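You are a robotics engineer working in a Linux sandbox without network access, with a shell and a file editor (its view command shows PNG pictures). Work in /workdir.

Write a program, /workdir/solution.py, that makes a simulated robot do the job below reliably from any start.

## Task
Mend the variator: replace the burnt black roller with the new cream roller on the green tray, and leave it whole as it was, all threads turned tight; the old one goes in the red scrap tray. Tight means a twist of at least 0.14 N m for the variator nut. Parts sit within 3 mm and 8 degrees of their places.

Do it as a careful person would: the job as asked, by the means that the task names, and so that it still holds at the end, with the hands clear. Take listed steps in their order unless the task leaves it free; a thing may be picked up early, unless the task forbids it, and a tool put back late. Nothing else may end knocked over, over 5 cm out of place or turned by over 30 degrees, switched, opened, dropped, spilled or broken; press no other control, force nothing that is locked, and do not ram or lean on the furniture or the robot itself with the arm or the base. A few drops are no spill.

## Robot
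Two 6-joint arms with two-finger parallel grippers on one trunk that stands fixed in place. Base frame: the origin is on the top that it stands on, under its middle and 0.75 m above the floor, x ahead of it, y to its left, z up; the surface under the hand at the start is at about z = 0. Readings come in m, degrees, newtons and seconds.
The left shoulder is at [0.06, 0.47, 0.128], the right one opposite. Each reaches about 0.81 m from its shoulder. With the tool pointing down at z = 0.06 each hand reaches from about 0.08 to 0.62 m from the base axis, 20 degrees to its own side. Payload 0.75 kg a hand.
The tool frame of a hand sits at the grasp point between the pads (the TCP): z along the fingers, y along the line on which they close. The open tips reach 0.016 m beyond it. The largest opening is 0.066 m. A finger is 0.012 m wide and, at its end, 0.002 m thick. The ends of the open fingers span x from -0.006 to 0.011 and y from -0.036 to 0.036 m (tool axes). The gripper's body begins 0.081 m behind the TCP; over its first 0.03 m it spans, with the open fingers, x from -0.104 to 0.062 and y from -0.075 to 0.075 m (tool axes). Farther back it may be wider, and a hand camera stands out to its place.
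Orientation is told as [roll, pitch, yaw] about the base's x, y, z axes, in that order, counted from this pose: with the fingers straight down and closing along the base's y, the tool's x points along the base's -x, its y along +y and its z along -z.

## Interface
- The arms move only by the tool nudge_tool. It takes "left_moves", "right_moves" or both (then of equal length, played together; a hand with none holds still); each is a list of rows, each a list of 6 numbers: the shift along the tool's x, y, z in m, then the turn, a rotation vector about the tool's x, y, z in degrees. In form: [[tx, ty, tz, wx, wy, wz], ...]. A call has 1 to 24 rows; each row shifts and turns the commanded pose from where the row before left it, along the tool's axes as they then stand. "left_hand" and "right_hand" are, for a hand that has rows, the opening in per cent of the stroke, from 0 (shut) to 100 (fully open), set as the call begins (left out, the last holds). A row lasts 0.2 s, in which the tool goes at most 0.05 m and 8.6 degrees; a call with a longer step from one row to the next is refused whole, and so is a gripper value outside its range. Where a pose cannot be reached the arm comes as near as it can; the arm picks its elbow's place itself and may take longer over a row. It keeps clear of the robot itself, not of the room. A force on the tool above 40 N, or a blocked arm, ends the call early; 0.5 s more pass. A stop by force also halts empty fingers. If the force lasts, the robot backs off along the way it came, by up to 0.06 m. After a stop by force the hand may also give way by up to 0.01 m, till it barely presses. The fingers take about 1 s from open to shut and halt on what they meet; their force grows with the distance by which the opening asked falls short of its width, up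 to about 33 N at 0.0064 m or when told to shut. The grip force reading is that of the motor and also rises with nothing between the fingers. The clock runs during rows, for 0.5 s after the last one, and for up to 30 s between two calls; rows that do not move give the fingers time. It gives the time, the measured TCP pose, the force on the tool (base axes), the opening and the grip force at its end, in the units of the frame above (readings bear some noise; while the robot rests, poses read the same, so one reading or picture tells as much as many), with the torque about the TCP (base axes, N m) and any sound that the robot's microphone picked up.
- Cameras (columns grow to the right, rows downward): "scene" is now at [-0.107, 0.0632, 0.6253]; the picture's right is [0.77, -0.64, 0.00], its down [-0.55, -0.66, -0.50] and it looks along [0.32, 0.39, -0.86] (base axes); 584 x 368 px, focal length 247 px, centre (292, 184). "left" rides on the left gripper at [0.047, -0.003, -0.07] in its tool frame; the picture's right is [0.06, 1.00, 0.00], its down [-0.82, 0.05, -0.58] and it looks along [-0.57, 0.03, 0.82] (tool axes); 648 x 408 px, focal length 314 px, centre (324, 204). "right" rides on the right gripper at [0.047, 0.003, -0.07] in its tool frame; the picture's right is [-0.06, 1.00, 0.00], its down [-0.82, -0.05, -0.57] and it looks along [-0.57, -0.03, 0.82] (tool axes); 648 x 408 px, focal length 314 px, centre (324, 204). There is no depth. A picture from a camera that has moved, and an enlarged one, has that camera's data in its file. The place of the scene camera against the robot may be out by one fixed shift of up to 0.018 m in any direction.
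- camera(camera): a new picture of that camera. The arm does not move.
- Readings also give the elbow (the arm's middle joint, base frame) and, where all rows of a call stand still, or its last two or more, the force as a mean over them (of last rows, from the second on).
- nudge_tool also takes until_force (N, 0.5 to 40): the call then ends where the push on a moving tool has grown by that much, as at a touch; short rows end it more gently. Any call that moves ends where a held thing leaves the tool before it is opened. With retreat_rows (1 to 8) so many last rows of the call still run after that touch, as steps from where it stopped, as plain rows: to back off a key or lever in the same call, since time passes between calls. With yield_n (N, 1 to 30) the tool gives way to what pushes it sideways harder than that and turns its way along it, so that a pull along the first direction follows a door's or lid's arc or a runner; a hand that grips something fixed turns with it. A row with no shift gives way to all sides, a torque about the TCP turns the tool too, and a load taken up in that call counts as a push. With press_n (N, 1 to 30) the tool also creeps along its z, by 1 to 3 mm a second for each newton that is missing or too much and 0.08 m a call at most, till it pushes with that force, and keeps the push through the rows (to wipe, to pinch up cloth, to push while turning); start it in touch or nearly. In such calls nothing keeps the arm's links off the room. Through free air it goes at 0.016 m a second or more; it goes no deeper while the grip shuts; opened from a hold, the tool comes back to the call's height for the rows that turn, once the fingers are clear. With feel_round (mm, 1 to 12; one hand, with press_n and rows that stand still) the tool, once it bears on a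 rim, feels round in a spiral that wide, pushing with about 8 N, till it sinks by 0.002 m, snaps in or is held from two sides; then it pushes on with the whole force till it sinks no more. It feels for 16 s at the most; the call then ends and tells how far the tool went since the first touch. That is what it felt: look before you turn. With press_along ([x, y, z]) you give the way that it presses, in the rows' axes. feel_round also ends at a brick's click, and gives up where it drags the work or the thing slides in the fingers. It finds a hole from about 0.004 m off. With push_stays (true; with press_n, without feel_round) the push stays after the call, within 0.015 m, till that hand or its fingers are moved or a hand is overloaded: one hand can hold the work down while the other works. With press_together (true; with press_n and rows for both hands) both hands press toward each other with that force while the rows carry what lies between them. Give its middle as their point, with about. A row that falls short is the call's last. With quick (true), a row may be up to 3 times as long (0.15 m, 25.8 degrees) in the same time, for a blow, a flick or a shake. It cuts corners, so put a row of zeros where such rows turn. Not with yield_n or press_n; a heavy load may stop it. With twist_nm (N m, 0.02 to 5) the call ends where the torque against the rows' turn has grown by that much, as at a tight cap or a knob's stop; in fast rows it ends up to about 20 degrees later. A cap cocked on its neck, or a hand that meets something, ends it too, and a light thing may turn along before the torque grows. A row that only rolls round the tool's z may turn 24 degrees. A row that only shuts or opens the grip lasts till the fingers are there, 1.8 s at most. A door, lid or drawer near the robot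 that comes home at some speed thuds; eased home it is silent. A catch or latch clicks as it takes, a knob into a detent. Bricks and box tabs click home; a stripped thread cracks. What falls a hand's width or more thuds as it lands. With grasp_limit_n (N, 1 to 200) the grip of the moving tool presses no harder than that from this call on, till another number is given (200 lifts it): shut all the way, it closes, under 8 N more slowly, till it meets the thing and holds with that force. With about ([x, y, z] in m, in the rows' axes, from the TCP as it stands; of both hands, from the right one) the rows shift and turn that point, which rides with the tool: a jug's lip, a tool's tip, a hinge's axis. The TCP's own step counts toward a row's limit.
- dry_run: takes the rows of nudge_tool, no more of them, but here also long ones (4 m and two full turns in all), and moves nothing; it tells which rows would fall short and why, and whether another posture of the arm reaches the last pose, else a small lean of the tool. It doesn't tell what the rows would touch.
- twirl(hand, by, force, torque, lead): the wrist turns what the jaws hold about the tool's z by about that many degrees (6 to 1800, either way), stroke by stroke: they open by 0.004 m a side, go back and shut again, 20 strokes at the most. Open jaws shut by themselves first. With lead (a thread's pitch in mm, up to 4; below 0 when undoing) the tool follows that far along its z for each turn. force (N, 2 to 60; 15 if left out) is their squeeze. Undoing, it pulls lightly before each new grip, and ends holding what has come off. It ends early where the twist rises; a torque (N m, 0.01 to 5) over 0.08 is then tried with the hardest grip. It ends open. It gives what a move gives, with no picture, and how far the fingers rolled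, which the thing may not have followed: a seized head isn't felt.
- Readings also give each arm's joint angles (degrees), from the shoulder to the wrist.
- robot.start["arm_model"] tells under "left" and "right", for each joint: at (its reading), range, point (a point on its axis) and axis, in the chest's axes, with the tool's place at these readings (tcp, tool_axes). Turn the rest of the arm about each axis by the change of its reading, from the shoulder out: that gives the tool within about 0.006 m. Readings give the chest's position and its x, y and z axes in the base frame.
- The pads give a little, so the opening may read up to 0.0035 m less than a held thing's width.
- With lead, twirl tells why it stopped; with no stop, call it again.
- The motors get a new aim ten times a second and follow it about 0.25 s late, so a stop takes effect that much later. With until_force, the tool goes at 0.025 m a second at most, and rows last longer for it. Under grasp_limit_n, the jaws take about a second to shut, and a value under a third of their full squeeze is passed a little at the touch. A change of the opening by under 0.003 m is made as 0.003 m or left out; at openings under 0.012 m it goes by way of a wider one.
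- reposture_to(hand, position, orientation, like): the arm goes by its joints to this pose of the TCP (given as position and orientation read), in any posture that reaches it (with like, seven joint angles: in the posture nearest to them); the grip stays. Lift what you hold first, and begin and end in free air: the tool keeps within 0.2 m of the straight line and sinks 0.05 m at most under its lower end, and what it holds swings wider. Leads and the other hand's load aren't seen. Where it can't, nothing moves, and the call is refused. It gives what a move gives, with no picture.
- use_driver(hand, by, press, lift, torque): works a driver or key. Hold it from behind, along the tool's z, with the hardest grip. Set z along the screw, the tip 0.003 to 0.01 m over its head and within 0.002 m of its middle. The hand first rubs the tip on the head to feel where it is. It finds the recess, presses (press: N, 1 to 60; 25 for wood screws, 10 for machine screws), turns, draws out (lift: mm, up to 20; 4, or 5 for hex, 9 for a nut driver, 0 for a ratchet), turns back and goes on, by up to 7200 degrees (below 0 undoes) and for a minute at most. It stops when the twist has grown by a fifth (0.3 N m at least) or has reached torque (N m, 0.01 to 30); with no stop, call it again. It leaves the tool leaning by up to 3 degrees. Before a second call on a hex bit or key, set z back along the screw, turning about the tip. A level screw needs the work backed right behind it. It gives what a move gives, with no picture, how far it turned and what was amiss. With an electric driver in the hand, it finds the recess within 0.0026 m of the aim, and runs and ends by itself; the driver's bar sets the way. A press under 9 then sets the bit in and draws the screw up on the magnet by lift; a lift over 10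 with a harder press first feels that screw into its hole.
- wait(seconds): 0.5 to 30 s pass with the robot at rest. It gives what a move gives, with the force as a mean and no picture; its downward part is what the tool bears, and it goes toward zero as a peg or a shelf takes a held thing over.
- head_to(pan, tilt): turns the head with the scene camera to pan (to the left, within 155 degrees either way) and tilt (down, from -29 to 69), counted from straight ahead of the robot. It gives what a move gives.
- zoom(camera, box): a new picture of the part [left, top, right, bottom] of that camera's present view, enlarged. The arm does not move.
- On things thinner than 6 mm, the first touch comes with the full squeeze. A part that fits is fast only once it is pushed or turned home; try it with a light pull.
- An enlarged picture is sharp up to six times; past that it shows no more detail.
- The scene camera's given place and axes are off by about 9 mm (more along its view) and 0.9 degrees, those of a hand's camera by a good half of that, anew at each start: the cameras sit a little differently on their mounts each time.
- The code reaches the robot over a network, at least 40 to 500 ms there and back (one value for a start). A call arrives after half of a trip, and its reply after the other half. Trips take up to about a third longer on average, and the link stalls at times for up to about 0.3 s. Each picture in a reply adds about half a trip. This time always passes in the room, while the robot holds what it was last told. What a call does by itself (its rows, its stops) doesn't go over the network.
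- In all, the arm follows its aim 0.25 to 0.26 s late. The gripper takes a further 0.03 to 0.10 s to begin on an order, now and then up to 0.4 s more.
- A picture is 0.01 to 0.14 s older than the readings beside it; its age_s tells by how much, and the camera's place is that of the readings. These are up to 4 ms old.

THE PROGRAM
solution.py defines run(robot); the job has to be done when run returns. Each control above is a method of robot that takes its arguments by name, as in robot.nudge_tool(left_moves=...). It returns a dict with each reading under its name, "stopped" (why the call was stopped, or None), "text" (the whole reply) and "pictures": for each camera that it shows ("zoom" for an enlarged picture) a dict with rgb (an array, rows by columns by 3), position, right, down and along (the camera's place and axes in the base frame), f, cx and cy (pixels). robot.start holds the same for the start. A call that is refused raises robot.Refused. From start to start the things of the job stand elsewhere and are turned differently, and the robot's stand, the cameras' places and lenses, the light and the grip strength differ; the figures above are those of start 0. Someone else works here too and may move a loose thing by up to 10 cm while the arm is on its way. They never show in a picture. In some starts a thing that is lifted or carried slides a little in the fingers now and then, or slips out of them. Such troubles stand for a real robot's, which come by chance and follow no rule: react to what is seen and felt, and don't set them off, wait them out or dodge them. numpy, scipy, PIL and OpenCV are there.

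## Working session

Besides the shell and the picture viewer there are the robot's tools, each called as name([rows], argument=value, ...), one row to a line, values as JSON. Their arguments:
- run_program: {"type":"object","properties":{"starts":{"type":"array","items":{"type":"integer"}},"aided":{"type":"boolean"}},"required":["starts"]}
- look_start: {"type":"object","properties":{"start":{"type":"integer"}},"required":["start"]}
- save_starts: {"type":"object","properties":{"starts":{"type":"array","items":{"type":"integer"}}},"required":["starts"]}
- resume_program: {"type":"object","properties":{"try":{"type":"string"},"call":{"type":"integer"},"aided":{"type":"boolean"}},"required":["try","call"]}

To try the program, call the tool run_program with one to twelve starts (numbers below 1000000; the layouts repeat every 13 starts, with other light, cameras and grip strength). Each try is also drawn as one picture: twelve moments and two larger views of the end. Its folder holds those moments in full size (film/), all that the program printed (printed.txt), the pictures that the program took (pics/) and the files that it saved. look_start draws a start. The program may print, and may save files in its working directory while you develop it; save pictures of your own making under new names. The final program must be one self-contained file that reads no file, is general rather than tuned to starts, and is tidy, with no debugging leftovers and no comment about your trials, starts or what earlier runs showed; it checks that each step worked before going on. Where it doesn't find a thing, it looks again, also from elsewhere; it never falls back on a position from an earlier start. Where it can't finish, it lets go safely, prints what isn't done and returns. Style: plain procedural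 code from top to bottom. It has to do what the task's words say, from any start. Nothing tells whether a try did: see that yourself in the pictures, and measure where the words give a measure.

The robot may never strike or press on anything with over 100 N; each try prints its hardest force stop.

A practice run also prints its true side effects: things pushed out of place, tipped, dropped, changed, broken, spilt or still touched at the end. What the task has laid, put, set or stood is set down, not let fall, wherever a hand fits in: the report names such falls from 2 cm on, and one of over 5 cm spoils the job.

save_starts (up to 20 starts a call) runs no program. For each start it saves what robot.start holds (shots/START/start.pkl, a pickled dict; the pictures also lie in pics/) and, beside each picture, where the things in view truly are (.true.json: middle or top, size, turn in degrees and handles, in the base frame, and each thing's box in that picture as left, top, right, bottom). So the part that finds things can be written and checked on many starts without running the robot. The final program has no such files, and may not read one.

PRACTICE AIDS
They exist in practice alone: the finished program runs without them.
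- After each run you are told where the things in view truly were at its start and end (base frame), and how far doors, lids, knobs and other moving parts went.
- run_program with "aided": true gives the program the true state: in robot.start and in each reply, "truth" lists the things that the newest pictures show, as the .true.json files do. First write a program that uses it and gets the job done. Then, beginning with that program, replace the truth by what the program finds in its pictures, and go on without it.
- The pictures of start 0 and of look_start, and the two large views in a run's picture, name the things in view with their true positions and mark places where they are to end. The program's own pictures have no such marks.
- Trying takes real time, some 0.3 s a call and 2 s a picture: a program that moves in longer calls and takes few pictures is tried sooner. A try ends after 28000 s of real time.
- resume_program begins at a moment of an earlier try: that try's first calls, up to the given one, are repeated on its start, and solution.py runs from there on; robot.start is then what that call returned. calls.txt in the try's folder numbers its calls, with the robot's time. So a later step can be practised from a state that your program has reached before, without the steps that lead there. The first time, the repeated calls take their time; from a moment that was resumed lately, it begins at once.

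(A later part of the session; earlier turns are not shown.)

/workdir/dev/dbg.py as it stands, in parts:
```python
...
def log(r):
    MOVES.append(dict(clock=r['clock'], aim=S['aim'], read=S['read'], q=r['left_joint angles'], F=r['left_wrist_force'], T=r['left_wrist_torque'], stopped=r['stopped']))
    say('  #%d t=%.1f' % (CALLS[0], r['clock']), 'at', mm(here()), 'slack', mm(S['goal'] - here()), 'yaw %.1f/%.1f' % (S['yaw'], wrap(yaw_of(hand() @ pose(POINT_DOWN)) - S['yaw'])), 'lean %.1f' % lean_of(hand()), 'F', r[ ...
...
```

```bash
cd /workdir; cat > dev/L <<'EOF'
#!/bin/bash
# L run width [from-pattern] [to-pattern]
f=/workdir/runs/$1/log.txt
if [ -n "$3" ]; then sed -n "/$3/,/${4:-ZZZZ}/p" $f; else cat $f; fi | grep -v '^  PIC' | sed 's/(left hand): the force on the tool changed by as much as was asked; the commanded pose now lies on the row.s line, as far along as the tool got/UF/; s/; the commanded pose now lies on the row.s line, as far along as the tool got//' | cut -c1-${2:-200}
EOF
dev/L 014_start0 130 | grep -v '^  #\|FIT closed.* q 0.[789]\|TRUTH.*roller'
```

```text
MARK find the variator 0
MOUNT [-0.4, -0.6, -2.0] 0.8889955282211304
MARK take off the nut 6
NUT [-0.5, -0.0, 72.7] yaw -9.5 q 0.83
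   TRUTH pulley [315.0, 287.0, 45.0] -69.0 0; nut [315.0, 287.0, 80.0] -69.0 0;
TURNED 292.1898257552984
NUT [-0.4, -0.2, 74.3] yaw -17.6 q 0.84
   TRUTH pulley [315.0, 287.0, 45.0] -69.0 0; nut [315.0, 287.0, 82.0] -138.0 0;
TURNED 592.1011089994053
NUT [-0.6, -0.3, 75.3] yaw -18.1 q 0.88
   TRUTH pulley [315.0, 287.0, 45.0] -69.0 0; nut [315.0, 287.0, 83.0] 162.0 0;
TURNED 892.1898257552984
NUT [-0.3, -0.1, 77.4] yaw -17.9 q 0.85
   TRUTH pulley [315.0, 287.0, 45.0] -69.0 0; nut [315.0, 287.0, 85.0] 102.0 0;
TURNED 1192.2616510952435
NUT [-0.5, -0.2, 78.5] yaw -18.3 q 0.80
   TRUTH pulley [315.0, 287.0, 45.0] -69.0 0; nut [315.0, 287.0, 86.0] 42.0 0;
TURNED 1492.2511470901472
NUT [-0.7, -0.3, 79.6] yaw -18.5 q 0.84
   TRUTH pulley [315.0, 287.0, 45.0] -69.0 0; nut [315.0, 287.0, 88.0] -18.0 0;
TURNED 1792.2423924773962
NUT [-0.5, -0.2, 81.4] yaw -18.9 q 0.85
   TRUTH pulley [315.0, 287.0, 45.0] -69.0 0; nut [315.0, 287.0, 89.0] -78.0 0;
TURNED 2093.922704315031
NUT [-0.7, -0.3, 82.6] yaw -18.4 q 0.84
   TRUTH pulley [315.0, 287.0, 45.0] -69.0 0; nut [315.0, 287.0, 91.0] -138.0 0;
TURNED 2393.928843870462
  FIT nut [315.0, 290.4, 101.6] off [0.1, 0.3, 0.2] yaw 162.8 lean 1.3 q 0.58
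IN HAND nut [0.0, 0.0, 17.9] -> [-0.0, 0.3, 17.8] lean 1.6
  FIT nut [227.3, 376.9, -1.6] off [-5.7, -1.7, -1.4] yaw 170.0 lean 0.7 q 0.67
MARK take off the collar 93
  FIT collar [316.1, 289.6, 96.1] off [1.1, -0.5, -0.5] yaw -9.6 lean 1.0 q 0.63
IN HAND collar [3.5, 0.0, 17.6] -> [2.5, 0.1, 18.3] lean 0.4
  FIT collar [242.0, 190.9, -2.0] off [0.1, 0.6, -0.6] yaw -31.5 lean 0.4 q 0.66
MARK take off the ramp plate 114
  FIT plate [315.0, 290.3, 95.9] off [0.4, -0.2, 0.4] yaw -9.7 lean 1.6 q 0.69
IN HAND plate [3.5, 0.0, 20.6] -> [3.1, -0.0, 20.5] lean 0.5
  FIT plate [318.2, 424.8, 0.5] off [-0.1, 0.7, 0.2] yaw 15.8 lean 0.2 q 0.66
MARK put the burnt roller in the scrap tray 135
  FIT open [315.9, 289.2, 0.5] off [-0.8, 0.3, 0.5] yaw -9.6 lean 0.3 q 0.83
SHADES [np.float64(490.0), np.float64(642.0), np.float64(702.0), np.float64(755.0), np.float64(220.0), np.float64(699.0)]
  FIT open [316.6, 288.2, -0.3] off [-0.1, -0.8, -0.3] yaw -9.6 lean 0.3 q 0.81
  FIT open [316.9, 288.2, -0.3] off [-0.3, -0.5, -0.3] yaw -9.9 lean 0.2 q 0.81
  FIT roller [292.3, 262.7, 59.6] off [0.6, 0.9, -0.4] yaw -129.2 lean 1.9 q 0.61
IN HAND roller [3.5, 0.0, 27.4] -> [2.6, -0.0, 28.1] lean 0.7
  FIT roller [328.4, 136.8, 3.6] off [1.2, -0.4, 0.9] yaw 129.1 lean 0.5 q 0.81
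MARK fit the new roller 166
  FIT roller [212.7, 98.3, 3.8] off [3.7, 2.3, -0.2] yaw -174.9 lean 0.2 q 0.75
  FIT roller [212.1, 98.0, 3.2] off [-0.6, -0.2, -0.6] yaw -175.2 lean 0.2 q 0.81
  FIT roller [211.2, 103.8, 27.2] off [-0.2, 0.6, -0.1] yaw -175.2 lean 1.3 q 0.75
IN HAND roller [3.5, 0.0, 26.8] -> [3.4, 0.3, 26.9] lean 0.4
  FIT open [317.4, 289.0, 0.4] off [0.3, 0.6, 0.4] yaw -9.6 lean 0.2 q 0.78
  FIT roller [295.8, 257.8, 58.1] off [-0.0, 0.2, -0.7] yaw -130.2 lean 0.8 q 0.75
IN HAND roller [3.4, 0.3, 26.9] -> [3.4, 0.3, 26.9] lean 0.6
  FIT open [317.1, 288.1, -0.4] off [-0.0, -0.6, -0.4] yaw -9.8 lean 0.2 q 0.74
FOOT 8.6
  FIT open [317.4, 288.7, 0.1] off [0.0, 0.4, 0.1] yaw -13.9 lean 0.1 q 0.61
  FIT roller [292.7, 261.3, 54.6] off [0.0, 0.3, 0.1] yaw -133.8 lean 0.5 q 0.73
IN HAND roller [3.4, 0.3, 26.9] -> [3.5, 0.3, 26.7] lean 0.4
  FIT open [317.4, 288.4, -0.2] off [0.1, -0.1, -0.2] yaw -9.9 lean 0.1 q 0.81
FOOT 3.4
  FIT open [317.4, 288.3, 0.2] off [0.0, -0.2, 0.2] yaw -9.9 lean 0.0 q 0.78
  FIT roller [294.5, 260.7, 54.3] off [0.1, 0.1, -0.3] yaw -130.2 lean 0.3 q 0.71
IN HAND roller [3.5, 0.3, 26.7] -> [3.4, 0.3, 26.9] lean 0.5
  FIT open [317.3, 288.4, -0.1] off [-0.1, 0.1, -0.1] yaw -9.9 lean 0.1 q 0.77
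FOOT -0.4
  FIT open [317.0, 288.4, -0.1] off [-0.2, 0.2, -0.1] yaw -9.8 lean 0.1 q 0.78
  FIT roller [294.2, 261.4, 29.6] off [0.2, 0.6, -0.4] yaw -130.1 lean 0.4 q 0.81
MARK put on the ramp plate 226
  FIT open [317.7, 289.6, 0.3] off [0.6, 1.1, 0.3] yaw -9.7 lean 0.5 q 0.79
  FIT plate [318.2, 425.1, 0.1] off [0.0, 0.3, -0.4] yaw 15.9 lean 0.2 q 0.67
  FIT plate [318.3, 424.6, 0.2] off [0.1, -0.5, 0.1] yaw 15.8 lean 0.2 q 0.67
  FIT plate [316.0, 425.2, 12.3] off [1.2, -0.2, 0.0] yaw 15.8 lean 0.8 q 0.75
IN HAND plate [3.5, 0.0, 20.8] -> [2.1, 0.1, 20.7] lean 0.1
  FIT plate [317.7, 290.3, 101.2] off [-0.1, -0.0, -0.1] yaw -9.8 lean 0.4 q 0.68
IN HAND plate [2.1, 0.1, 20.7] -> [2.1, 0.1, 20.7] lean 0.2
FOOT 49.4
MARK put on the collar 259
  FIT collar [241.5, 190.7, -2.5] off [-0.5, -0.2, -0.4] yaw -31.5 lean 0.5 q 0.68
  FIT collar [241.7, 190.7, -2.2] off [0.1, -0.0, 0.2] yaw -31.5 lean 0.5 q 0.56
  FIT collar [241.5, 190.6, 12.2] off [0.5, -0.5, 0.1] yaw -31.4 lean 0.4 q 0.60
IN HAND collar [3.5, 0.0, 17.7] -> [2.6, 0.1, 17.8] lean 0.6
  FIT collar [317.2, 285.3, 103.0] off [-0.1, 0.3, -0.1] yaw -10.5 lean 1.5 q 0.66
IN HAND collar [2.6, 0.1, 17.8] -> [2.5, 0.1, 17.9] lean 0.5
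FOOT 62.0
MARK screw on the nut 301
  FIT nut [228.4, 376.4, -1.2] off [1.1, -0.6, 0.4] yaw 170.5 lean 0.3 q 0.81
  FIT nut [228.2, 376.1, -0.6] off [-0.2, -0.2, 0.6] yaw 170.1 lean 0.8 q 0.79
  FIT nut [232.4, 369.4, 10.9] off [-2.2, 2.2, -0.2] yaw 169.5 lean 0.2 q 0.71
IN HAND nut [0.0, 0.0, 18.5] -> [3.0, 0.2, 18.8] lean 1.3
MARK nut over shaft 321
  FIT nut [321.0, 281.1, 101.0] off [-0.3, 0.2, -2.1] yaw 179.8 lean 0.6 q 0.82
IN HAND nut [3.0, 0.2, 18.8] -> [3.6, 0.2, 20.7] lean 1.6
  FIT closed [316.7, 288.9, 0.1] off [-0.0, -0.3, 0.1] yaw -10.0 lean 0.5 q 0.67
FOOT 85.9
   TRUTH pulley [315.0, 287.0, 45.0] -69.0 0; nut [315.0, 287.0, 93.0] -180.0 2;
NUT [-0.3, 0.1, 83.1] yaw 6.4 q 0.85
   TRUTH pulley [315.0, 287.0, 45.0] -69.0 0; nut [315.0, 287.0, 91.0] 7.0 0;
NUT [-0.3, -0.2, 82.3] yaw -32.6 q 0.84
   TRUTH pulley [315.0, 287.0, 45.0] -69.0 0; nut [315.0, 287.0, 90.0] 148.0 0;
NUT [-0.3, 0.2, 80.4] yaw 0.7 q 0.84
   TRUTH pulley [315.0, 287.0, 45.0] -69.0 0; nut [315.0, 287.0, 88.0] -119.0 0;
NUT [-0.1, -0.4, 80.1] yaw -16.0 q 0.80
   TRUTH pulley [315.0, 287.0, 45.0] -69.0 0; nut [315.0, 287.0, 87.0] -15.0 0;
NUT [-0.2, -0.2, 78.9] yaw -26.0 q 0.85
   TRUTH pulley [315.0, 287.0, 45.0] -69.0 0; nut [315.0, 287.0, 86.0] 155.0 0;
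NUT [-0.1, -0.5, 78.1] yaw -31.9 q 0.74
   TRUTH pulley [315.0, 287.0, 45.0] -69.0 0; nut [315.0, 287.0, 85.0] -91.0 0;
NUT [-0.1, -0.4, 77.3] yaw -31.5 q 0.76
   TRUTH pulley [315.0, 287.0, 45.0] -69.0 0; nut [315.0, 287.0, 84.0] 89.0 0;
NUT [-0.3, -0.1, 75.8] yaw -39.1 q 0.84
   TRUTH pulley [315.0, 287.0, 45.0] -69.0 0; nut [315.0, 287.0, 83.0] -99.0 0;
NUT [-0.4, 0.0, 74.4] yaw 9.3 q 0.85
   TRUTH pulley [315.0, 286.0, 45.0] -70.0 0; nut [315.0, 286.0, 82.0] 10.0 0;
NUT [-0.8, -0.2, 72.6] yaw 18.3 q 0.78
   TRUTH pulley [315.0, 284.0, 45.0] -68.0 0; nut [315.0, 284.0, 80.0] 79.0 0;
MARK back off 512
```

View /workdir/runs/014_start0/film.png

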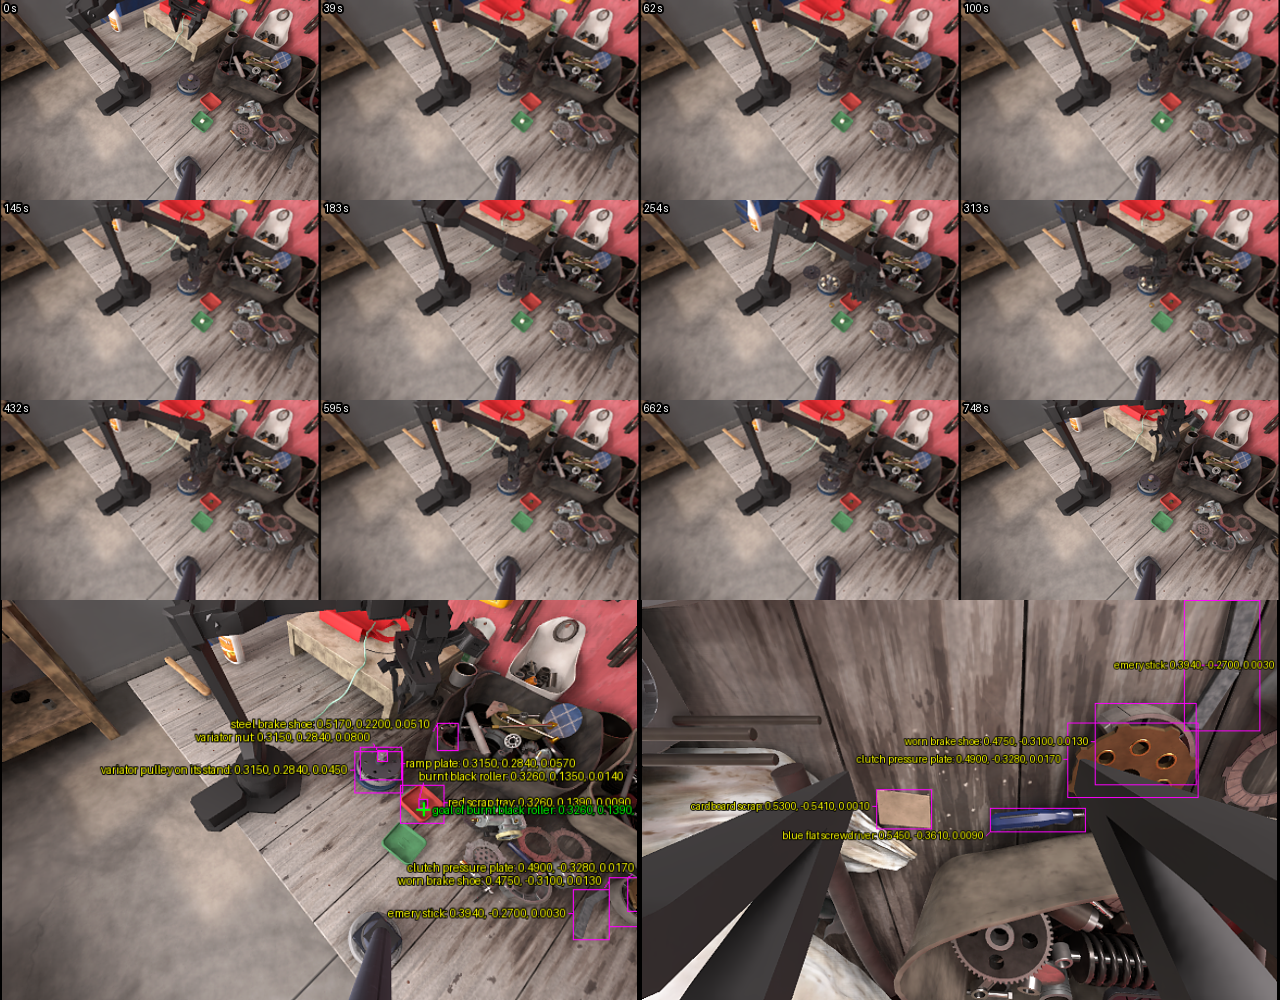

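```bash
cd /workdir; dev/L 014_start0 170 'MARK fit the new' 'MARK put on the ramp' | sed -n '22,75p' | grep -v TRUTH; echo; dev/L 014_start0 170 'MARK screw on' 'NUT' | grep -v 'TRUTH.*roller'
```

```text
IN HAND roller [3.4, 0.3, 26.9] -> [3.4, 0.3, 26.9] lean 0.6
  FIT open [317.1, 288.1, -0.4] off [-0.0, -0.6, -0.4] yaw -9.8 lean 0.2 q 0.74
  #187 t=290.1 at [295.8, 263.6, 74.6] slack [-0.4, 2.2, -4.2] yaw 50.4/-0.4 lean 0.4 F [-0.6, 0.2, 1.3] Tz 0.01 w 0.0139 32.2
  #188 t=291.2 at [296.2, 264.1, 72.0] slack [-0.1, 1.3, -3.6] yaw 50.4/-0.4 lean 0.3 F [-0.2, 0.0, 0.6] Tz 0.05 w 0.0139 33.1
  #189 t=292.2 at [296.8, 263.6, 70.2] slack [-0.3, 1.0, -3.8] yaw 50.4/-0.4 lean 0.3 F [-0.8, -0.2, 1.2] Tz 0.06 w 0.0139 33.2
  #190 t=293.2 at [297.3, 263.0, 68.7] slack [-0.9, 1.1, -4.3] yaw 50.4/-0.4 lean 0.3 F [0.2, -0.3, 1.1] Tz 0.03 w 0.0139 33.3
  #191 t=294.2 at [297.6, 262.7, 68.2] slack [-1.7, 1.5, -4.5] yaw 50.4/-0.5 lean 0.3 F [0.7, -0.6, 2.0] Tz 0.03 w 0.0139 33.2
  #192 t=295.3 at [297.5, 263.1, 67.6] slack [-2.3, 1.4, -4.1] yaw 50.4/-0.5 lean 0.3 F [0.2, -1.0, 1.2] Tz 0.03 w 0.0139 32.9
  #193 t=296.3 at [296.3, 264.1, 66.3] slack [-1.8, 0.4, -2.5] yaw 50.4/-0.5 lean 0.3 F [0.3, -1.4, 0.8] Tz 0.0 w 0.0139 32.6
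  #194 t=297.4 at [296.2, 264.1, 66.2] slack [-1.4, -0.4, -1.3] yaw 50.4/-0.3 lean 0.3 F [0.4, 0.2, 0.1] Tz 0.0 w 0.0139 33.1
  #195 t=298.4 at [296.2, 264.1, 66.2] slack [-1.0, -1.2, -0.0] yaw 50.4/-0.3 lean 0.3 F [0.4, 0.3, -0.8] Tz 0.02 w 0.0139 32.9
  #196 t=299.5 at [295.7, 263.7, 66.3] slack [-0.1, -1.7, 1.1] yaw 50.4/-0.2 lean 0.4 F [-0.6, 0.7, -0.4] Tz -0.04 w 0.0139 32.6
  #197 t=301.4 at [296.1, 262.5, 65.6] slack [-0.5, -0.5, 0.0] yaw 50.4/-0.2 lean 0.3 F [-1.8, 1.2, -0.3] Tz 0.01 w 0.0139 32.9 stopped in row 5 UF
FOOT 8.6
  #198 t=303.2 at [294.7, 263.2, 85.2] slack [0.9, -1.2, 5.4] yaw 50.4/-0.3 lean 1.0 F [-0.4, -0.6, -2.4] Tz -0.02 w 0.0139 33.2
  FIT open [317.4, 288.7, 0.1] off [0.0, 0.4, 0.1] yaw -13.9 lean 0.1 q 0.61
  #200 t=305.0 at [295.2, 263.0, 81.4] slack [-0.4, 2.1, -0.5] yaw 46.1/-0.1 lean 0.4 F [1.9, -0.9, 0.9] Tz 0.01 w 0.0139 32.6
  FIT roller [292.7, 261.3, 54.6] off [0.0, 0.3, 0.1] yaw -133.8 lean 0.5 q 0.73
IN HAND roller [3.4, 0.3, 26.9] -> [3.5, 0.3, 26.7] lean 0.4
  FIT open [317.4, 288.4, -0.2] off [0.1, -0.1, -0.2] yaw -9.9 lean 0.1 q 0.81
  #203 t=307.8 at [297.1, 262.5, 76.1] slack [-0.9, 2.7, -3.4] yaw 46.1/-0.2 lean 0.5 F [-0.4, -0.5, 1.4] Tz 0.02 w 0.0139 33.4
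  #204 t=309.1 at [297.4, 263.6, 70.8] slack [-1.3, 2.1, -3.1] yaw 46.1/-0.2 lean 0.5 F [-0.2, -0.9, 2.1] Tz 0.01 w 0.0139 32.9
  #205 t=310.2 at [296.7, 263.7, 68.6] slack [-0.9, 1.6, -2.9] yaw 46.1/-0.2 lean 0.5 F [-0.4, 0.0, 2.7] Tz 0.02 w 0.0139 33.1
  #206 t=311.3 at [297.0, 264.0, 67.8] slack [-1.0, 0.9, -3.1] yaw 46.1/-0.2 lean 0.4 F [0.1, 0.4, 1.2] Tz 0.01 w 0.0139 33.1
  #207 t=312.4 at [297.3, 263.7, 67.4] slack [-1.3, 0.5, -2.8] yaw 46.1/-0.2 lean 0.5 F [0.5, -0.1, 1.3] Tz -0.01 w 0.0139 32.6
  #208 t=313.4 at [297.3, 263.8, 67.3] slack [-1.5, -0.0, -2.5] yaw 46.1/-0.2 lean 0.5 F [-0.5, 0.7, 0.7] Tz 0.01 w 0.0139 33.0
  #209 t=314.5 at [296.7, 263.5, 67.0] slack [-1.2, -0.2, -1.9] yaw 46.1/-0.1 lean 0.5 F [-0.9, 0.8, 0.4] Tz 0.01 w 0.0139 32.6
  #210 t=315.6 at [296.3, 263.6, 66.7] slack [-0.5, -0.6, -1.2] yaw 46.1/-0.1 lean 0.4 F [-0.8, 1.3, 0.2] Tz -0.02 w 0.0139 33.0
  #211 t=316.6 at [296.3, 263.4, 66.7] slack [0.0, -0.8, -0.5] yaw 46.1/-0.1 lean 0.4 F [-1.6, 2.2, -0.7] Tz 0.03 w 0.0139 33.1
  #212 t=318.8 at [296.6, 262.7, 60.1] slack [-0.3, -0.1, 0.0] yaw 46.1/0.1 lean 0.4 F [0.4, 0.6, -1.0] Tz 0.06 w 0.0139 32.9 stopped in row 7 UF
FOOT 3.4
  #213 t=320.8 at [295.2, 264.3, 80.9] slack [1.1, -1.7, 4.2] yaw 46.1/-0.1 lean 1.2 F [1.1, -0.9, -2.1] Tz -0.02 w 0.0139 32.8
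  FIT open [317.4, 288.3, 0.2] off [0.0, -0.2, 0.2] yaw -9.9 lean 0.0 q 0.78
  #215 t=322.5 at [297.0, 262.8, 81.3] slack [0.0, 0.2, -0.6] yaw 50.1/-0.6 lean 0.5 F [1.1, -1.4, 0.0] Tz 0.03 w 0.0139 33.2
  FIT roller [294.5, 260.7, 54.3] off [0.1, 0.1, -0.3] yaw -130.2 lean 0.3 q 0.71
IN HAND roller [3.5, 0.3, 26.7] -> [3.4, 0.3, 26.9] lean 0.5
  FIT open [317.3, 288.4, -0.1] off [-0.1, 0.1, -0.1] yaw -9.9 lean 0.1 q 0.77
  #218 t=325.4 at [297.6, 261.8, 78.3] slack [-0.9, 1.4, -5.6] yaw 50.1/-0.6 lean 0.6 F [0.2, -0.5, 2.2] Tz -0.01 w 0.0139 32.9
  #219 t=326.6 at [297.0, 262.8, 71.8] slack [-1.0, 1.4, -5.3] yaw 50.1/-0.6 lean 0.6 F [-0.2, -1.6, 1.8] Tz -0.03 w 0.0139 33.1
  #220 t=327.6 at [296.5, 262.9, 69.1] slack [-0.8, 1.5, -4.6] yaw 50.1/-0.6 lean 0.6 F [-0.3, -0.7, 2.3] Tz 0.0 w 0.0139 32.9
  #221 t=328.6 at [296.6, 263.2, 67.8] slack [-0.8, 1.4, -4.5] yaw 50.1/-0.6 lean 0.6 F [0.1, 0.3, 2.6] Tz 0.03 w 0.0139 33.1
  #222 t=331.4 at [296.6, 263.0, 56.5] slack [-0.8, 1.6, 0.0] yaw 50.1/-0.5 lean 0.6 F [0.0, -1.2, 2.5] Tz -0.02 w 0.0139 32.6 stopped in row 10 UF
FOOT -0.4
  #223 t=333.0 at [295.8, 263.7, 56.5] slack [-0.0, 0.9, 0.0] yaw 50.1/-0.4 lean 0.3 F [-1.0, 0.9, 0.5] Tz 0.0 w 0.0219 0.0
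  #224 t=334.2 at [293.8, 266.0, 79.9] slack [2.0, -1.4, 6.6] yaw 50.1/-0.3 lean 0.8 F [0.2, -0.4, -1.8] Tz -0.04 w 0.0219 0.1
  FIT open [317.0, 288.4, -0.1] off [-0.2, 0.2, -0.1] yaw -9.8 lean 0.1 q 0.78
  FIT roller [294.2, 261.4, 29.6] off [0.2, 0.6, -0.4] yaw -130.1 lean 0.4 q 0.81
MARK put on the ramp plate 226

MARK screw on the nut 301
  #302 t=431.8 at [318.9, 285.5, 127.6] slack [-2.4, 4.1, 7.4] yaw -35.8/-0.4 lean 1.1 F [0.5, -0.2, -1.4] Tz 0.0 w 0.0355 0.0
  #303 t=433.8 at [233.9, 369.5, 130.6] slack [-6.6, 7.4, 4.4] yaw -40.0/-0.7 lean 2.4 F [1.5, -1.4, 0.1] Tz -0.01 w 0.0355 0.0
  #304 t=435.4 at [233.8, 368.4, 67.4] slack [-6.5, 8.5, 1.0] yaw -40.0/-0.5 lean 2.6 F [0.9, 0.5, 0.7] Tz 0.0 w 0.0355 0.0
  FIT nut [228.4, 376.4, -1.2] off [1.1, -0.6, 0.4] yaw 170.5 lean 0.3 q 0.81
  #306 t=437.9 at [236.8, 366.4, 35.9] slack [-8.4, 10.0, -0.9] yaw -39.5/-0.8 lean 2.3 F [-0.2, 0.2, 1.4] Tz 0.05 w 0.0355 0.1
  FIT nut [228.2, 376.1, -0.6] off [-0.2, -0.2, 0.6] yaw 170.1 lean 0.8 q 0.79
  #308 t=440.3 at [231.3, 372.0, 24.1] slack [-9.1, 10.1, 1.2] yaw -39.5/-0.5 lean 2.2 F [0.4, -0.2, 2.1] Tz 0.02 w 0.0355 0.0
  #309 t=441.4 at [231.3, 372.0, 22.8] slack [-9.1, 10.1, 0.5] yaw -39.5/-0.6 lean 2.4 F [0.0, -0.7, 2.1] Tz 0.02 w 0.0355 0.0
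  #310 t=442.4 at [230.7, 372.5, 20.6] slack [-8.5, 9.6, 0.7] yaw -39.5/-0.6 lean 2.3 F [0.4, -0.4, 1.9] Tz 0.03 w 0.0355 0.1
  #311 t=443.5 at [230.5, 372.5, 19.4] slack [-8.3, 9.6, 0.9] yaw -39.5/-0.5 lean 2.3 F [0.1, 0.5, 1.6] Tz -0.01 w 0.0355 0.1
  #312 t=444.6 at [230.4, 372.6, 19.3] slack [-8.2, 9.5, 1.1] yaw -39.5/-0.5 lean 2.3 F [0.0, 0.2, 2.2] Tz 0.02 w 0.0355 0.1
  #313 t=445.7 at [230.2, 372.6, 19.2] slack [-8.0, 9.5, 1.4] yaw -39.5/-0.5 lean 2.2 F [0.3, 0.9, 1.7] Tz 0.05 w 0.0355 0.1
  #314 t=446.7 at [230.1, 372.7, 19.1] slack [-7.9, 9.4, 1.8] yaw -39.5/-0.5 lean 2.2 F [0.3, -0.1, 0.0] Tz 0.04 w 0.0355 0.0
  #315 t=447.8 at [230.0, 372.7, 19.0] slack [-7.8, 9.4, 2.3] yaw -39.5/-0.5 lean 2.1 F [0.0, 0.5, 1.2] Tz -0.01 w 0.0355 0.0
  #316 t=448.8 at [230.0, 372.8, 18.9] slack [-7.8, 9.3, 2.8] yaw -39.5/-0.5 lean 2.2 F [-1.3, -0.4, 0.6] Tz 0.01 w 0.0355 0.1
  #317 t=450.6 at [235.4, 366.6, 17.9] slack [-5.4, 6.2, 1.0] yaw -39.5/-0.7 lean 1.9 F [-6.0, 5.2, 14.5] Tz -0.01 w 0.0211 32.9
  #318 t=451.9 at [234.3, 367.5, 29.6] slack [-4.3, 5.3, 6.9] yaw -39.5/-0.5 lean 1.3 F [0.1, 0.0, -3.5] Tz -0.06 w 0.0211 33.1
  FIT nut [232.4, 369.4, 10.9] off [-2.2, 2.2, -0.2] yaw 169.5 lean 0.2 q 0.71
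IN HAND nut [0.0, 0.0, 18.5] -> [3.0, 0.2, 18.8] lean 1.3
  #320 t=454.3 at [233.2, 367.6, 127.5] slack [-3.2, 5.2, 7.5] yaw -39.5/-0.5 lean 1.4 F [-0.4, -0.7, -1.4] Tz -0.02 w 0.0211 33.5
  #321 t=456.1 at [318.3, 283.5, 135.5] slack [-1.5, 5.7, -0.5] yaw -29.5/-0.7 lean 1.7 F [-2.1, 1.7, -1.2] Tz -0.01 w 0.0209 33.1
MARK nut over shaft 321
  #322 t=457.3 at [323.3, 279.7, 122.1] slack [-4.0, 7.9, -4.2] yaw -29.5/-0.8 lean 2.2 F [0.9, -0.2, 2.3] Tz 0.03 w 0.0209 33.5
  FIT nut [321.0, 281.1, 101.0] off [-0.3, 0.2, -2.1] yaw 179.8 lean 0.6 q 0.82
IN HAND nut [3.0, 0.2, 18.8] -> [3.6, 0.2, 20.7] lean 1.6
  FIT closed [316.7, 288.9, 0.1] off [-0.0, -0.3, 0.1] yaw -10.0 lean 0.5 q 0.67
  #325 t=460.5 at [320.2, 285.7, 109.6] slack [-3.8, 8.3, 1.6] yaw -29.5/-0.8 lean 1.4 F [2.4, -1.8, 0.2] Tz 0.0 w 0.0209 33.1
  #326 t=461.5 at [319.9, 286.0, 110.4] slack [-3.9, 8.0, 2.0] yaw -29.5/-0.8 lean 1.5 F [2.7, -1.6, -1.4] Tz -0.01 w 0.0209 33.1
  #327 t=462.5 at [319.7, 286.1, 110.4] slack [-3.9, 7.9, 2.5] yaw -29.5/-0.8 lean 1.5 F [3.7, -2.5, -0.7] Tz -0.03 w 0.0209 32.8
  #328 t=463.6 at [319.6, 286.2, 110.4] slack [-3.8, 7.8, 3.1] yaw -29.5/-0.8 lean 1.5 F [3.5, -2.2, -0.4] Tz -0.01 w 0.0209 33.0
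  #329 t=464.6 at [319.5, 286.4, 110.4] slack [-3.7, 7.6, 3.7] yaw -29.5/-0.8 lean 1.5 F [2.4, -2.3, -1.0] Tz -0.02 w 0.0209 33.5
  #330 t=465.6 at [319.1, 286.9, 110.4] slack [-3.1, 7.1, 4.2] yaw -29.5/-0.8 lean 1.3 F [1.2, -1.0, -1.2] Tz -0.02 w 0.0209 32.2
  #331 t=467.7 at [319.1, 286.9, 106.7] slack [-3.1, 7.1, 0.0] yaw -29.5/-0.8 lean 1.8 F [1.1, 0.6, -1.2] Tz 0.01 w 0.0209 33.2 stopped in row 6 UF
FOOT 85.9
   TRUTH pulley [315.0, 287.0, 45.0] -69.0 0; nut [315.0, 287.0, 93.0] -180.0 2;
  #332 t=468.8 at [319.2, 286.9, 106.7] slack [-3.2, 7.1, -2.0] yaw -29.5/-0.8 lean 1.9 F [-0.5, -0.6, 0.4] Tz -0.01 w 0.0209 32.8
  #333 t=474.0 at [313.7, 289.9, 104.2] slack [2.3, 4.1, -0.3] yaw -203.2/-0.0 lean 0.6 F [-10.6, 6.5, 7.6] Tz 0.04 w 0.0209 32.8
  #334 t=475.4 at [315.2, 285.0, 105.7] slack [-1.5, 4.9, -1.5] yaw -203.2/-0.4 lean 1.6 F [-1.9, 1.9, 0.1] Tz 0.02 w 0.0359 0.1
  #335 t=479.2 at [316.2, 283.5, 105.7] slack [-2.5, 6.4, -1.5] yaw 96.8/-1.0 lean 1.8 F [-0.4, -0.1, -0.6] Tz -0.01 w 0.0359 0.0
  FIT closed [316.2, 289.7, -0.4] off [-0.4, -0.3, -0.4] yaw -10.0 lean 0.5 q 0.77
NUT [-0.3, 0.1, 83.1] yaw 6.4 q 0.85
```

```bash
cd /workdir; dev/L 014_start0 220 'MARK screw on' | grep -A200 'NUT .*83.1' | grep -v 'FIT\|TRUTH' | awk 'NR<26 || NR>128' ; dev/L 014_start0 170 'MARK take off the nut' 'TURNED' | tail -8
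```

```text
NUT [-0.3, 0.1, 83.1] yaw 6.4 q 0.85
  #337 t=481.1 at [317.4, 286.2, 106.1] slack [-2.9, 8.5, -3.5] yaw 96.8/-0.5 lean 2.1 F [0.8, -1.0, 0.9] Tz 0.01 w 0.0359 0.0
  #338 t=482.2 at [318.2, 287.0, 104.9] slack [-3.9, 8.5, -4.2] yaw 96.8/-0.5 lean 2.3 F [0.3, -0.8, 1.5] Tz 0.01 w 0.0359 0.1
  #339 t=483.2 at [317.9, 287.4, 104.0] slack [-4.4, 8.1, -4.4] yaw 96.8/-0.5 lean 2.4 F [0.5, 0.3, 1.4] Tz -0.01 w 0.0359 0.1
  #340 t=484.3 at [317.0, 288.2, 102.5] slack [-4.1, 7.3, -3.4] yaw 96.8/-0.5 lean 2.2 F [1.5, -0.8, 0.8] Tz 0.01 w 0.0359 0.0
  #341 t=485.3 at [317.0, 288.3, 102.4] slack [-3.9, 7.2, -2.8] yaw 96.8/-0.5 lean 2.1 F [0.1, -1.0, -0.2] Tz -0.02 w 0.0359 0.1
  #342 t=486.3 at [316.9, 288.3, 102.4] slack [-3.7, 7.2, -2.1] yaw 96.8/-0.5 lean 2.1 F [-0.2, 0.9, -0.3] Tz -0.01 w 0.0359 0.0
  #343 t=487.4 at [316.9, 288.3, 102.3] slack [-3.5, 7.2, -1.4] yaw 96.8/-0.5 lean 2.1 F [0.9, 0.0, 0.6] Tz 0.01 w 0.0359 0.0
  #344 t=488.4 at [316.6, 288.5, 102.3] slack [-2.9, 7.0, -0.7] yaw 96.8/-0.5 lean 2.0 F [0.4, 0.6, -0.8] Tz 0.0 w 0.0359 0.1
  #345 t=490.2 at [316.8, 288.3, 102.8] slack [-0.2, 0.2, -0.5] yaw 96.8/-0.3 lean 0.9 F [-7.1, 6.9, 1.8] Tz -0.02 w 0.0211 33.6
  #346 t=491.2 at [316.9, 288.3, 102.8] slack [-0.3, 0.2, -2.0] yaw 96.8/-0.2 lean 0.9 F [-9.3, 8.7, 4.8] Tz -0.03 w 0.0211 33.0
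  #347 t=495.1 at [317.2, 288.3, 101.3] slack [-0.6, 0.2, -0.5] yaw -203.3/0.2 lean 0.7 F [-5.8, 7.8, 2.5] Tz 0.05 w 0.0211 32.8
  #348 t=497.6 at [318.8, 283.7, 102.6] slack [-1.6, 4.6, -1.3] yaw -203.3/-0.3 lean 1.7 F [-2.2, 0.5, 0.0] Tz -0.02 w 0.0359 0.0
  #349 t=501.5 at [320.7, 282.6, 103.5] slack [-3.5, 5.7, -2.2] yaw 96.7/-0.6 lean 2.0 F [0.2, -1.2, 0.7] Tz 0.0 w 0.0359 0.1
NUT [-0.3, -0.2, 82.3] yaw -32.6 q 0.84
  #351 t=503.6 at [320.6, 282.3, 103.2] slack [-3.4, 6.0, -2.1] yaw 117.4/-0.6 lean 2.0 F [0.7, -1.2, 0.4] Tz 0.02 w 0.0359 0.1
  #352 t=504.7 at [317.4, 286.3, 100.2] slack [-3.2, 7.7, 0.4] yaw 117.4/-0.6 lean 1.5 F [2.7, -2.3, -0.9] Tz 0.03 w 0.0359 0.0
  #353 t=505.7 at [317.5, 287.5, 101.0] slack [-3.7, 8.0, 1.2] yaw 117.4/-0.6 lean 1.6 F [2.6, -2.2, -0.7] Tz 0.01 w 0.0359 0.1
  #354 t=506.8 at [317.6, 288.2, 101.7] slack [-4.3, 7.3, 1.5] yaw 117.4/-0.6 lean 1.6 F [2.1, -1.4, -1.2] Tz -0.02 w 0.0359 0.1
  #355 t=507.9 at [316.9, 288.5, 102.4] slack [-4.2, 7.0, 1.4] yaw 117.4/-0.6 lean 1.6 F [2.9, -2.0, -0.2] Tz -0.01 w 0.0359 0.0
  #356 t=509.0 at [316.8, 288.5, 102.5] slack [-4.1, 7.0, 1.3] yaw 117.4/-0.6 lean 1.6 F [2.4, -1.0, -1.7] Tz -0.01 w 0.0359 0.1
  #357 t=510.0 at [316.7, 288.6, 102.5] slack [-4.0, 6.9, 1.3] yaw 117.4/-0.6 lean 1.6 F [2.0, -1.2, -1.6] Tz -0.01 w 0.0359 0.0
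  #358 t=511.0 at [316.7, 288.6, 102.7] slack [-3.8, 6.9, 1.1] yaw 117.4/-0.6 lean 1.6 F [3.1, -2.4, -0.4] Tz 0.01 w 0.0359 0.0
  #359 t=512.1 at [316.6, 288.7, 102.8] slack [-3.6, 6.8, 0.8] yaw 117.4/-0.6 lean 1.6 F [2.2, -2.1, -0.3] Tz -0.03 w 0.0359 0.1
  #360 t=514.0 at [316.5, 289.0, 102.9] slack [0.1, -0.3, -0.1] yaw 117.4/-0.5 lean 0.7 F [-9.4, 8.6, 2.6] Tz 0.0 w 0.0211 33.1
  #464 t=671.8 at [317.4, 288.0, 95.9] slack [-0.9, 0.9, -0.6] yaw -69.1/0.3 lean 0.8 F [-4.6, 6.1, 4.4] Tz 0.02 w 0.0211 33.1
  #465 t=673.2 at [317.3, 288.0, 95.9] slack [-0.8, 0.9, -0.6] yaw -81.1/0.5 lean 0.8 F [-6.1, 6.5, 0.2] Tz 0.05 w 0.0211 33.2
  #466 t=674.6 at [317.3, 288.0, 95.8] slack [-0.8, 0.9, -0.6] yaw -93.1/0.6 lean 0.8 F [-5.3, 5.9, 0.3] Tz 0.03 w 0.0211 33.3
  #467 t=676.0 at [317.2, 288.0, 95.7] slack [-0.7, 0.9, -0.5] yaw -105.1/0.6 lean 0.8 F [-5.7, 6.4, -0.1] Tz 0.04 w 0.0211 32.8
  #468 t=677.5 at [317.1, 288.0, 95.7] slack [-0.6, 0.9, -0.6] yaw -117.1/0.7 lean 0.7 F [-5.5, 6.5, 1.7] Tz 0.01 w 0.0211 32.8
  #469 t=678.9 at [317.1, 288.1, 95.6] slack [-0.6, 0.8, -0.6] yaw -129.1/0.5 lean 0.7 F [-5.6, 6.6, 0.6] Tz 0.05 w 0.0211 32.7
  #470 t=680.3 at [317.0, 288.1, 95.5] slack [-0.5, 0.8, -0.5] yaw -141.1/0.6 lean 0.6 F [-5.7, 6.6, 0.0] Tz 0.07 w 0.0211 33.0
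  #471 t=681.8 at [317.0, 288.2, 95.5] slack [-0.5, 0.7, -0.6] yaw -153.1/0.5 lean 0.6 F [-6.0, 6.1, -0.5] Tz 0.06 w 0.0211 33.6
  #472 t=683.2 at [316.9, 288.2, 95.4] slack [-0.4, 0.7, -0.5] yaw -165.1/0.4 lean 0.6 F [-6.0, 6.2, -0.5] Tz 0.06 w 0.0211 33.5
  #473 t=684.7 at [316.9, 288.3, 95.4] slack [-0.4, 0.6, -0.6] yaw -177.1/0.2 lean 0.5 F [-6.3, 6.7, 0.1] Tz 0.04 w 0.0211 32.9
  #474 t=686.1 at [317.0, 288.3, 95.3] slack [-0.5, 0.6, -0.6] yaw -189.1/0.7 lean 0.5 F [-4.8, 5.9, 0.0] Tz 0.04 w 0.0211 33.0
  #475 t=687.6 at [317.0, 288.4, 95.3] slack [-0.5, 0.5, -0.6] yaw -201.1/0.4 lean 0.5 F [-5.4, 6.9, 0.5] Tz 0.02 w 0.0211 33.4
  #476 t=690.1 at [319.6, 283.5, 98.1] slack [-2.6, 4.9, -2.8] yaw -201.1/-0.2 lean 1.6 F [-1.1, 0.5, 0.5] Tz -0.03 w 0.0359 0.1
  #477 t=693.9 at [319.7, 282.0, 98.2] slack [-2.7, 6.4, -2.9] yaw 98.9/-0.5 lean 1.7 F [-0.4, -0.4, -0.4] Tz -0.01 w 0.0359 0.0
NUT [-0.4, 0.0, 74.4] yaw 9.3 q 0.85
  #479 t=695.7 at [319.3, 285.8, 94.7] slack [-4.0, 8.2, -1.4] yaw 98.9/-0.5 lean 1.4 F [2.0, -2.0, -0.6] Tz -0.01 w 0.0359 0.1
  #480 t=696.8 at [317.6, 287.2, 93.8] slack [-3.6, 7.8, -0.6] yaw 98.9/-0.5 lean 1.2 F [2.0, -2.1, -0.8] Tz 0.0 w 0.0359 0.0
  #481 t=697.8 at [317.5, 287.2, 94.3] slack [-3.5, 7.8, -0.6] yaw 98.9/-0.5 lean 1.4 F [2.4, -1.2, -1.3] Tz 0.0 w 0.0359 0.0
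  #482 t=698.8 at [317.7, 287.2, 94.4] slack [-3.6, 7.8, -0.5] yaw 98.9/-0.5 lean 1.4 F [2.8, -1.2, -1.0] Tz 0.02 w 0.0359 0.1
  #483 t=700.0 at [317.7, 287.2, 94.4] slack [-3.6, 7.8, -0.4] yaw 98.9/-0.5 lean 1.4 F [2.6, -1.0, -1.0] Tz 0.02 w 0.0359 0.1
  #484 t=701.1 at [317.6, 287.3, 94.5] slack [-3.6, 7.7, -0.4] yaw 98.9/-0.5 lean 1.4 F [1.3, -2.3, -1.5] Tz 0.03 w 0.0359 0.0
  #485 t=702.9 at [317.8, 286.7, 94.9] slack [-0.2, 0.6, -0.4] yaw 98.9/-0.2 lean 1.2 F [-3.2, 6.5, -0.7] Tz 0.0 w 0.0211 32.9
  #486 t=704.4 at [317.6, 286.7, 94.9] slack [0.0, 0.6, -0.5] yaw 86.9/0.6 lean 0.7 F [-6.7, 6.6, -0.2] Tz 0.04 w 0.0211 32.5
  #487 t=705.8 at [317.3, 286.7, 94.8] slack [0.3, 0.6, -0.4] yaw 74.9/0.8 lean 0.7 F [-6.0, 6.3, -0.6] Tz 0.06 w 0.0211 33.2
  #488 t=707.2 at [316.9, 286.7, 94.9] slack [0.7, 0.6, -0.6] yaw 62.9/0.6 lean 0.6 F [-6.6, 7.0, -0.3] Tz 0.05 w 0.0211 33.1
  #489 t=708.8 at [316.7, 286.9, 94.9] slack [0.9, 0.4, -0.6] yaw 50.9/0.6 lean 0.5 F [-6.4, 7.9, -0.3] Tz 0.05 w 0.0211 33.1
  #490 t=710.4 at [316.5, 287.0, 94.8] slack [1.1, 0.3, -0.6] yaw 38.9/0.6 lean 0.4 F [-7.8, 7.1, -0.6] Tz 0.06 w 0.0211 33.3
  #491 t=711.9 at [316.4, 287.2, 94.7] slack [1.2, 0.1, -0.5] yaw 26.9/0.7 lean 0.4 F [-7.8, 8.8, 3.8] Tz 0.09 w 0.0211 32.9
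  #492 t=713.3 at [316.4, 287.4, 94.5] slack [1.2, -0.1, -0.4] yaw 14.9/0.6 lean 0.4 F [-8.7, 9.4, 2.3] Tz 0.04 w 0.0211 32.7
  #493 t=714.7 at [316.4, 287.7, 94.5] slack [1.2, -0.4, -0.5] yaw 2.9/0.5 lean 0.5 F [-8.9, 9.4, 3.2] Tz 0.04 w 0.0211 33.3
  #494 t=716.2 at [316.5, 287.9, 94.5] slack [1.1, -0.6, -0.5] yaw -9.1/0.7 lean 0.4 F [-9.7, 9.8, 1.8] Tz 0.07 w 0.0211 32.2
  #495 t=717.8 at [316.5, 288.1, 94.8] slack [1.1, -0.8, -0.9] yaw -21.1/0.7 lean 0.5 F [-7.5, 8.2, 2.8] Tz 0.07 w 0.0211 32.9
  #496 t=719.2 at [316.4, 288.0, 94.7] slack [1.2, -0.7, -0.8] yaw -33.1/0.2 lean 0.3 F [-3.8, 3.7, -3.7] Tz 0.01 w 0.0211 33.2
  #497 t=720.6 at [316.2, 287.1, 94.1] slack [1.4, 0.2, -0.3] yaw -45.1/0.3 lean 0.3 F [-5.3, 6.0, 0.5] Tz 0.04 w 0.0211 33.1
  #498 t=722.2 at [316.4, 287.3, 94.1] slack [1.2, 0.0, -0.4] yaw -57.1/0.5 lean 0.3 F [-7.8, 7.6, -1.3] Tz 0.04 w 0.0211 33.3
  #499 t=723.6 at [316.7, 287.4, 94.1] slack [0.9, -0.1, -0.4] yaw -69.1/0.5 lean 0.3 F [-7.5, 8.2, -0.1] Tz 0.06 w 0.0211 33.0
  #500 t=725.0 at [317.0, 287.2, 94.1] slack [0.6, 0.1, -0.5] yaw -81.1/0.7 lean 0.4 F [-4.6, 5.3, -0.2] Tz 0.06 w 0.0211 33.0
  #501 t=726.6 at [317.2, 287.2, 94.1] slack [0.4, 0.1, -0.5] yaw -93.1/0.6 lean 0.4 F [-6.0, 7.1, -0.1] Tz 0.04 w 0.0211 33.2
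  #502 t=728.0 at [317.5, 287.1, 94.1] slack [0.1, 0.2, -0.6] yaw -105.1/0.6 lean 0.5 F [-5.9, 6.6, 0.9] Tz 0.0 w 0.0211 33.5
  #503 t=729.4 at [317.8, 287.0, 94.2] slack [-0.2, 0.3, -0.7] yaw -117.1/0.4 lean 0.5 F [-4.0, 6.1, 0.6] Tz 0.03 w 0.0211 33.3
  #504 t=730.9 at [318.0, 286.9, 94.2] slack [-0.4, 0.4, -0.8] yaw -129.1/0.5 lean 0.6 F [-3.6, 3.5, 0.5] Tz 0.03 w 0.0211 33.2
  #505 t=732.3 at [318.2, 286.7, 94.1] slack [-0.6, 0.6, -0.8] yaw -141.1/0.6 lean 0.6 F [-2.0, 3.9, -0.2] Tz 0.03 w 0.0211 33.0
  #506 t=733.7 at [318.3, 286.6, 93.7] slack [-0.7, 0.7, -0.4] yaw -153.1/0.6 lean 0.7 F [-2.7, 4.8, -2.2] Tz 0.03 w 0.0211 32.5
  #507 t=735.1 at [318.4, 286.4, 93.6] slack [-0.8, 0.9, -0.4] yaw -165.1/0.6 lean 0.7 F [-2.5, 2.4, -3.1] Tz 0.05 w 0.0211 33.0
  #508 t=736.6 at [318.4, 286.1, 93.6] slack [-0.8, 1.2, -0.4] yaw -177.1/1.4 lean 0.7 F [-3.0, 3.7, -4.3] Tz 0.12 w 0.0211 33.3
  #509 t=738.0 at [318.5, 285.9, 93.8] slack [-0.9, 1.4, -0.7] yaw -189.1/1.8 lean 0.7 F [-2.2, 2.8, -1.5] Tz 0.24 w 0.0211 33.2
  #510 t=739.4 at [319.3, 285.6, 93.9] slack [-1.7, 1.7, -0.9] yaw -201.1/3.3 lean 1.0 F [0.5, 0.4, -1.2] Tz 0.44 w 0.0215 32.9
  #511 t=740.9 at [320.2, 281.3, 96.2] slack [-0.9, 4.3, -2.3] yaw -201.1/-0.2 lean 1.6 F [-0.4, 1.9, -1.8] Tz -0.03 w 0.0365 0.1
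NUT [-0.8, -0.2, 72.6] yaw 18.3 q 0.78
MARK back off 512
  #513 t=743.7 at [318.2, 282.6, 249.0] slack [1.1, 3.0, 1.0] yaw -201.1/-0.1 lean 1.2 F [1.2, -0.2, -1.6] Tz -0.02 w 0.0365 0.0
  #514 t=746.1 at [317.8, 282.1, 252.2] slack [1.5, 3.5, -2.2] yaw -65.4/-0.4 lean 1.4 F [-0.6, 0.7, -1.1] Tz -0.01 w 0.0365 0.1
  #515 t=747.9 at [317.4, 282.2, 252.4] slack [-0.5, 4.1, -2.4] yaw -35.6/-0.3 lean 1.3 F [1.6, -1.3, 0.8] Tz -0.03 w 0.0365 0.1
  #11 t=15.5 at [316.8, 288.4, 102.8] slack [-1.2, 1.7, -3.1] yaw -159.5/-0.4 lean 0.5 F [0.2, -1.3, 1.8] Tz 0.02 w 0.0359 0.0
  #12 t=16.8 at [316.9, 288.5, 96.2] slack [-1.3, 1.9, -2.4] yaw -159.5/-0.4 lean 0.5 F [0.1, -0.4, 1.5] Tz -0.01 w 0.0359 0.0
  #13 t=17.8 at [316.6, 288.5, 93.1] slack [-1.1, 2.2, -2.6] yaw -159.5/-0.4 lean 0.5 F [-0.3, 0.1, 2.1] Tz 0.03 w 0.0359 0.1
  #14 t=19.6 at [316.5, 288.6, 92.9] slack [0.1, -0.1, 0.2] yaw -159.5/-0.2 lean 0.4 F [-0.5, 0.3, 0.6] Tz -0.02 w 0.0211 32.5
  #15 t=23.5 at [316.6, 288.5, 93.3] slack [0.0, 0.0, 0.1] yaw -99.5/-0.5 lean 0.3 F [-0.2, -0.2, 0.4] Tz -0.05 w 0.0211 33.0
  #16 t=24.5 at [316.7, 288.4, 93.3] slack [-0.1, 0.1, 0.7] yaw -99.5/-0.4 lean 0.3 F [-0.3, 0.0, -0.7] Tz -0.05 w 0.0211 33.0
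  #17 t=27.8 at [317.0, 288.5, 94.2] slack [-0.4, 0.0, -0.2] yaw 132.7/-0.7 lean 0.2 F [-2.5, 0.7, 5.1] Tz -0.06 w 0.0211 32.4
TURNED 292.1898257552984
```

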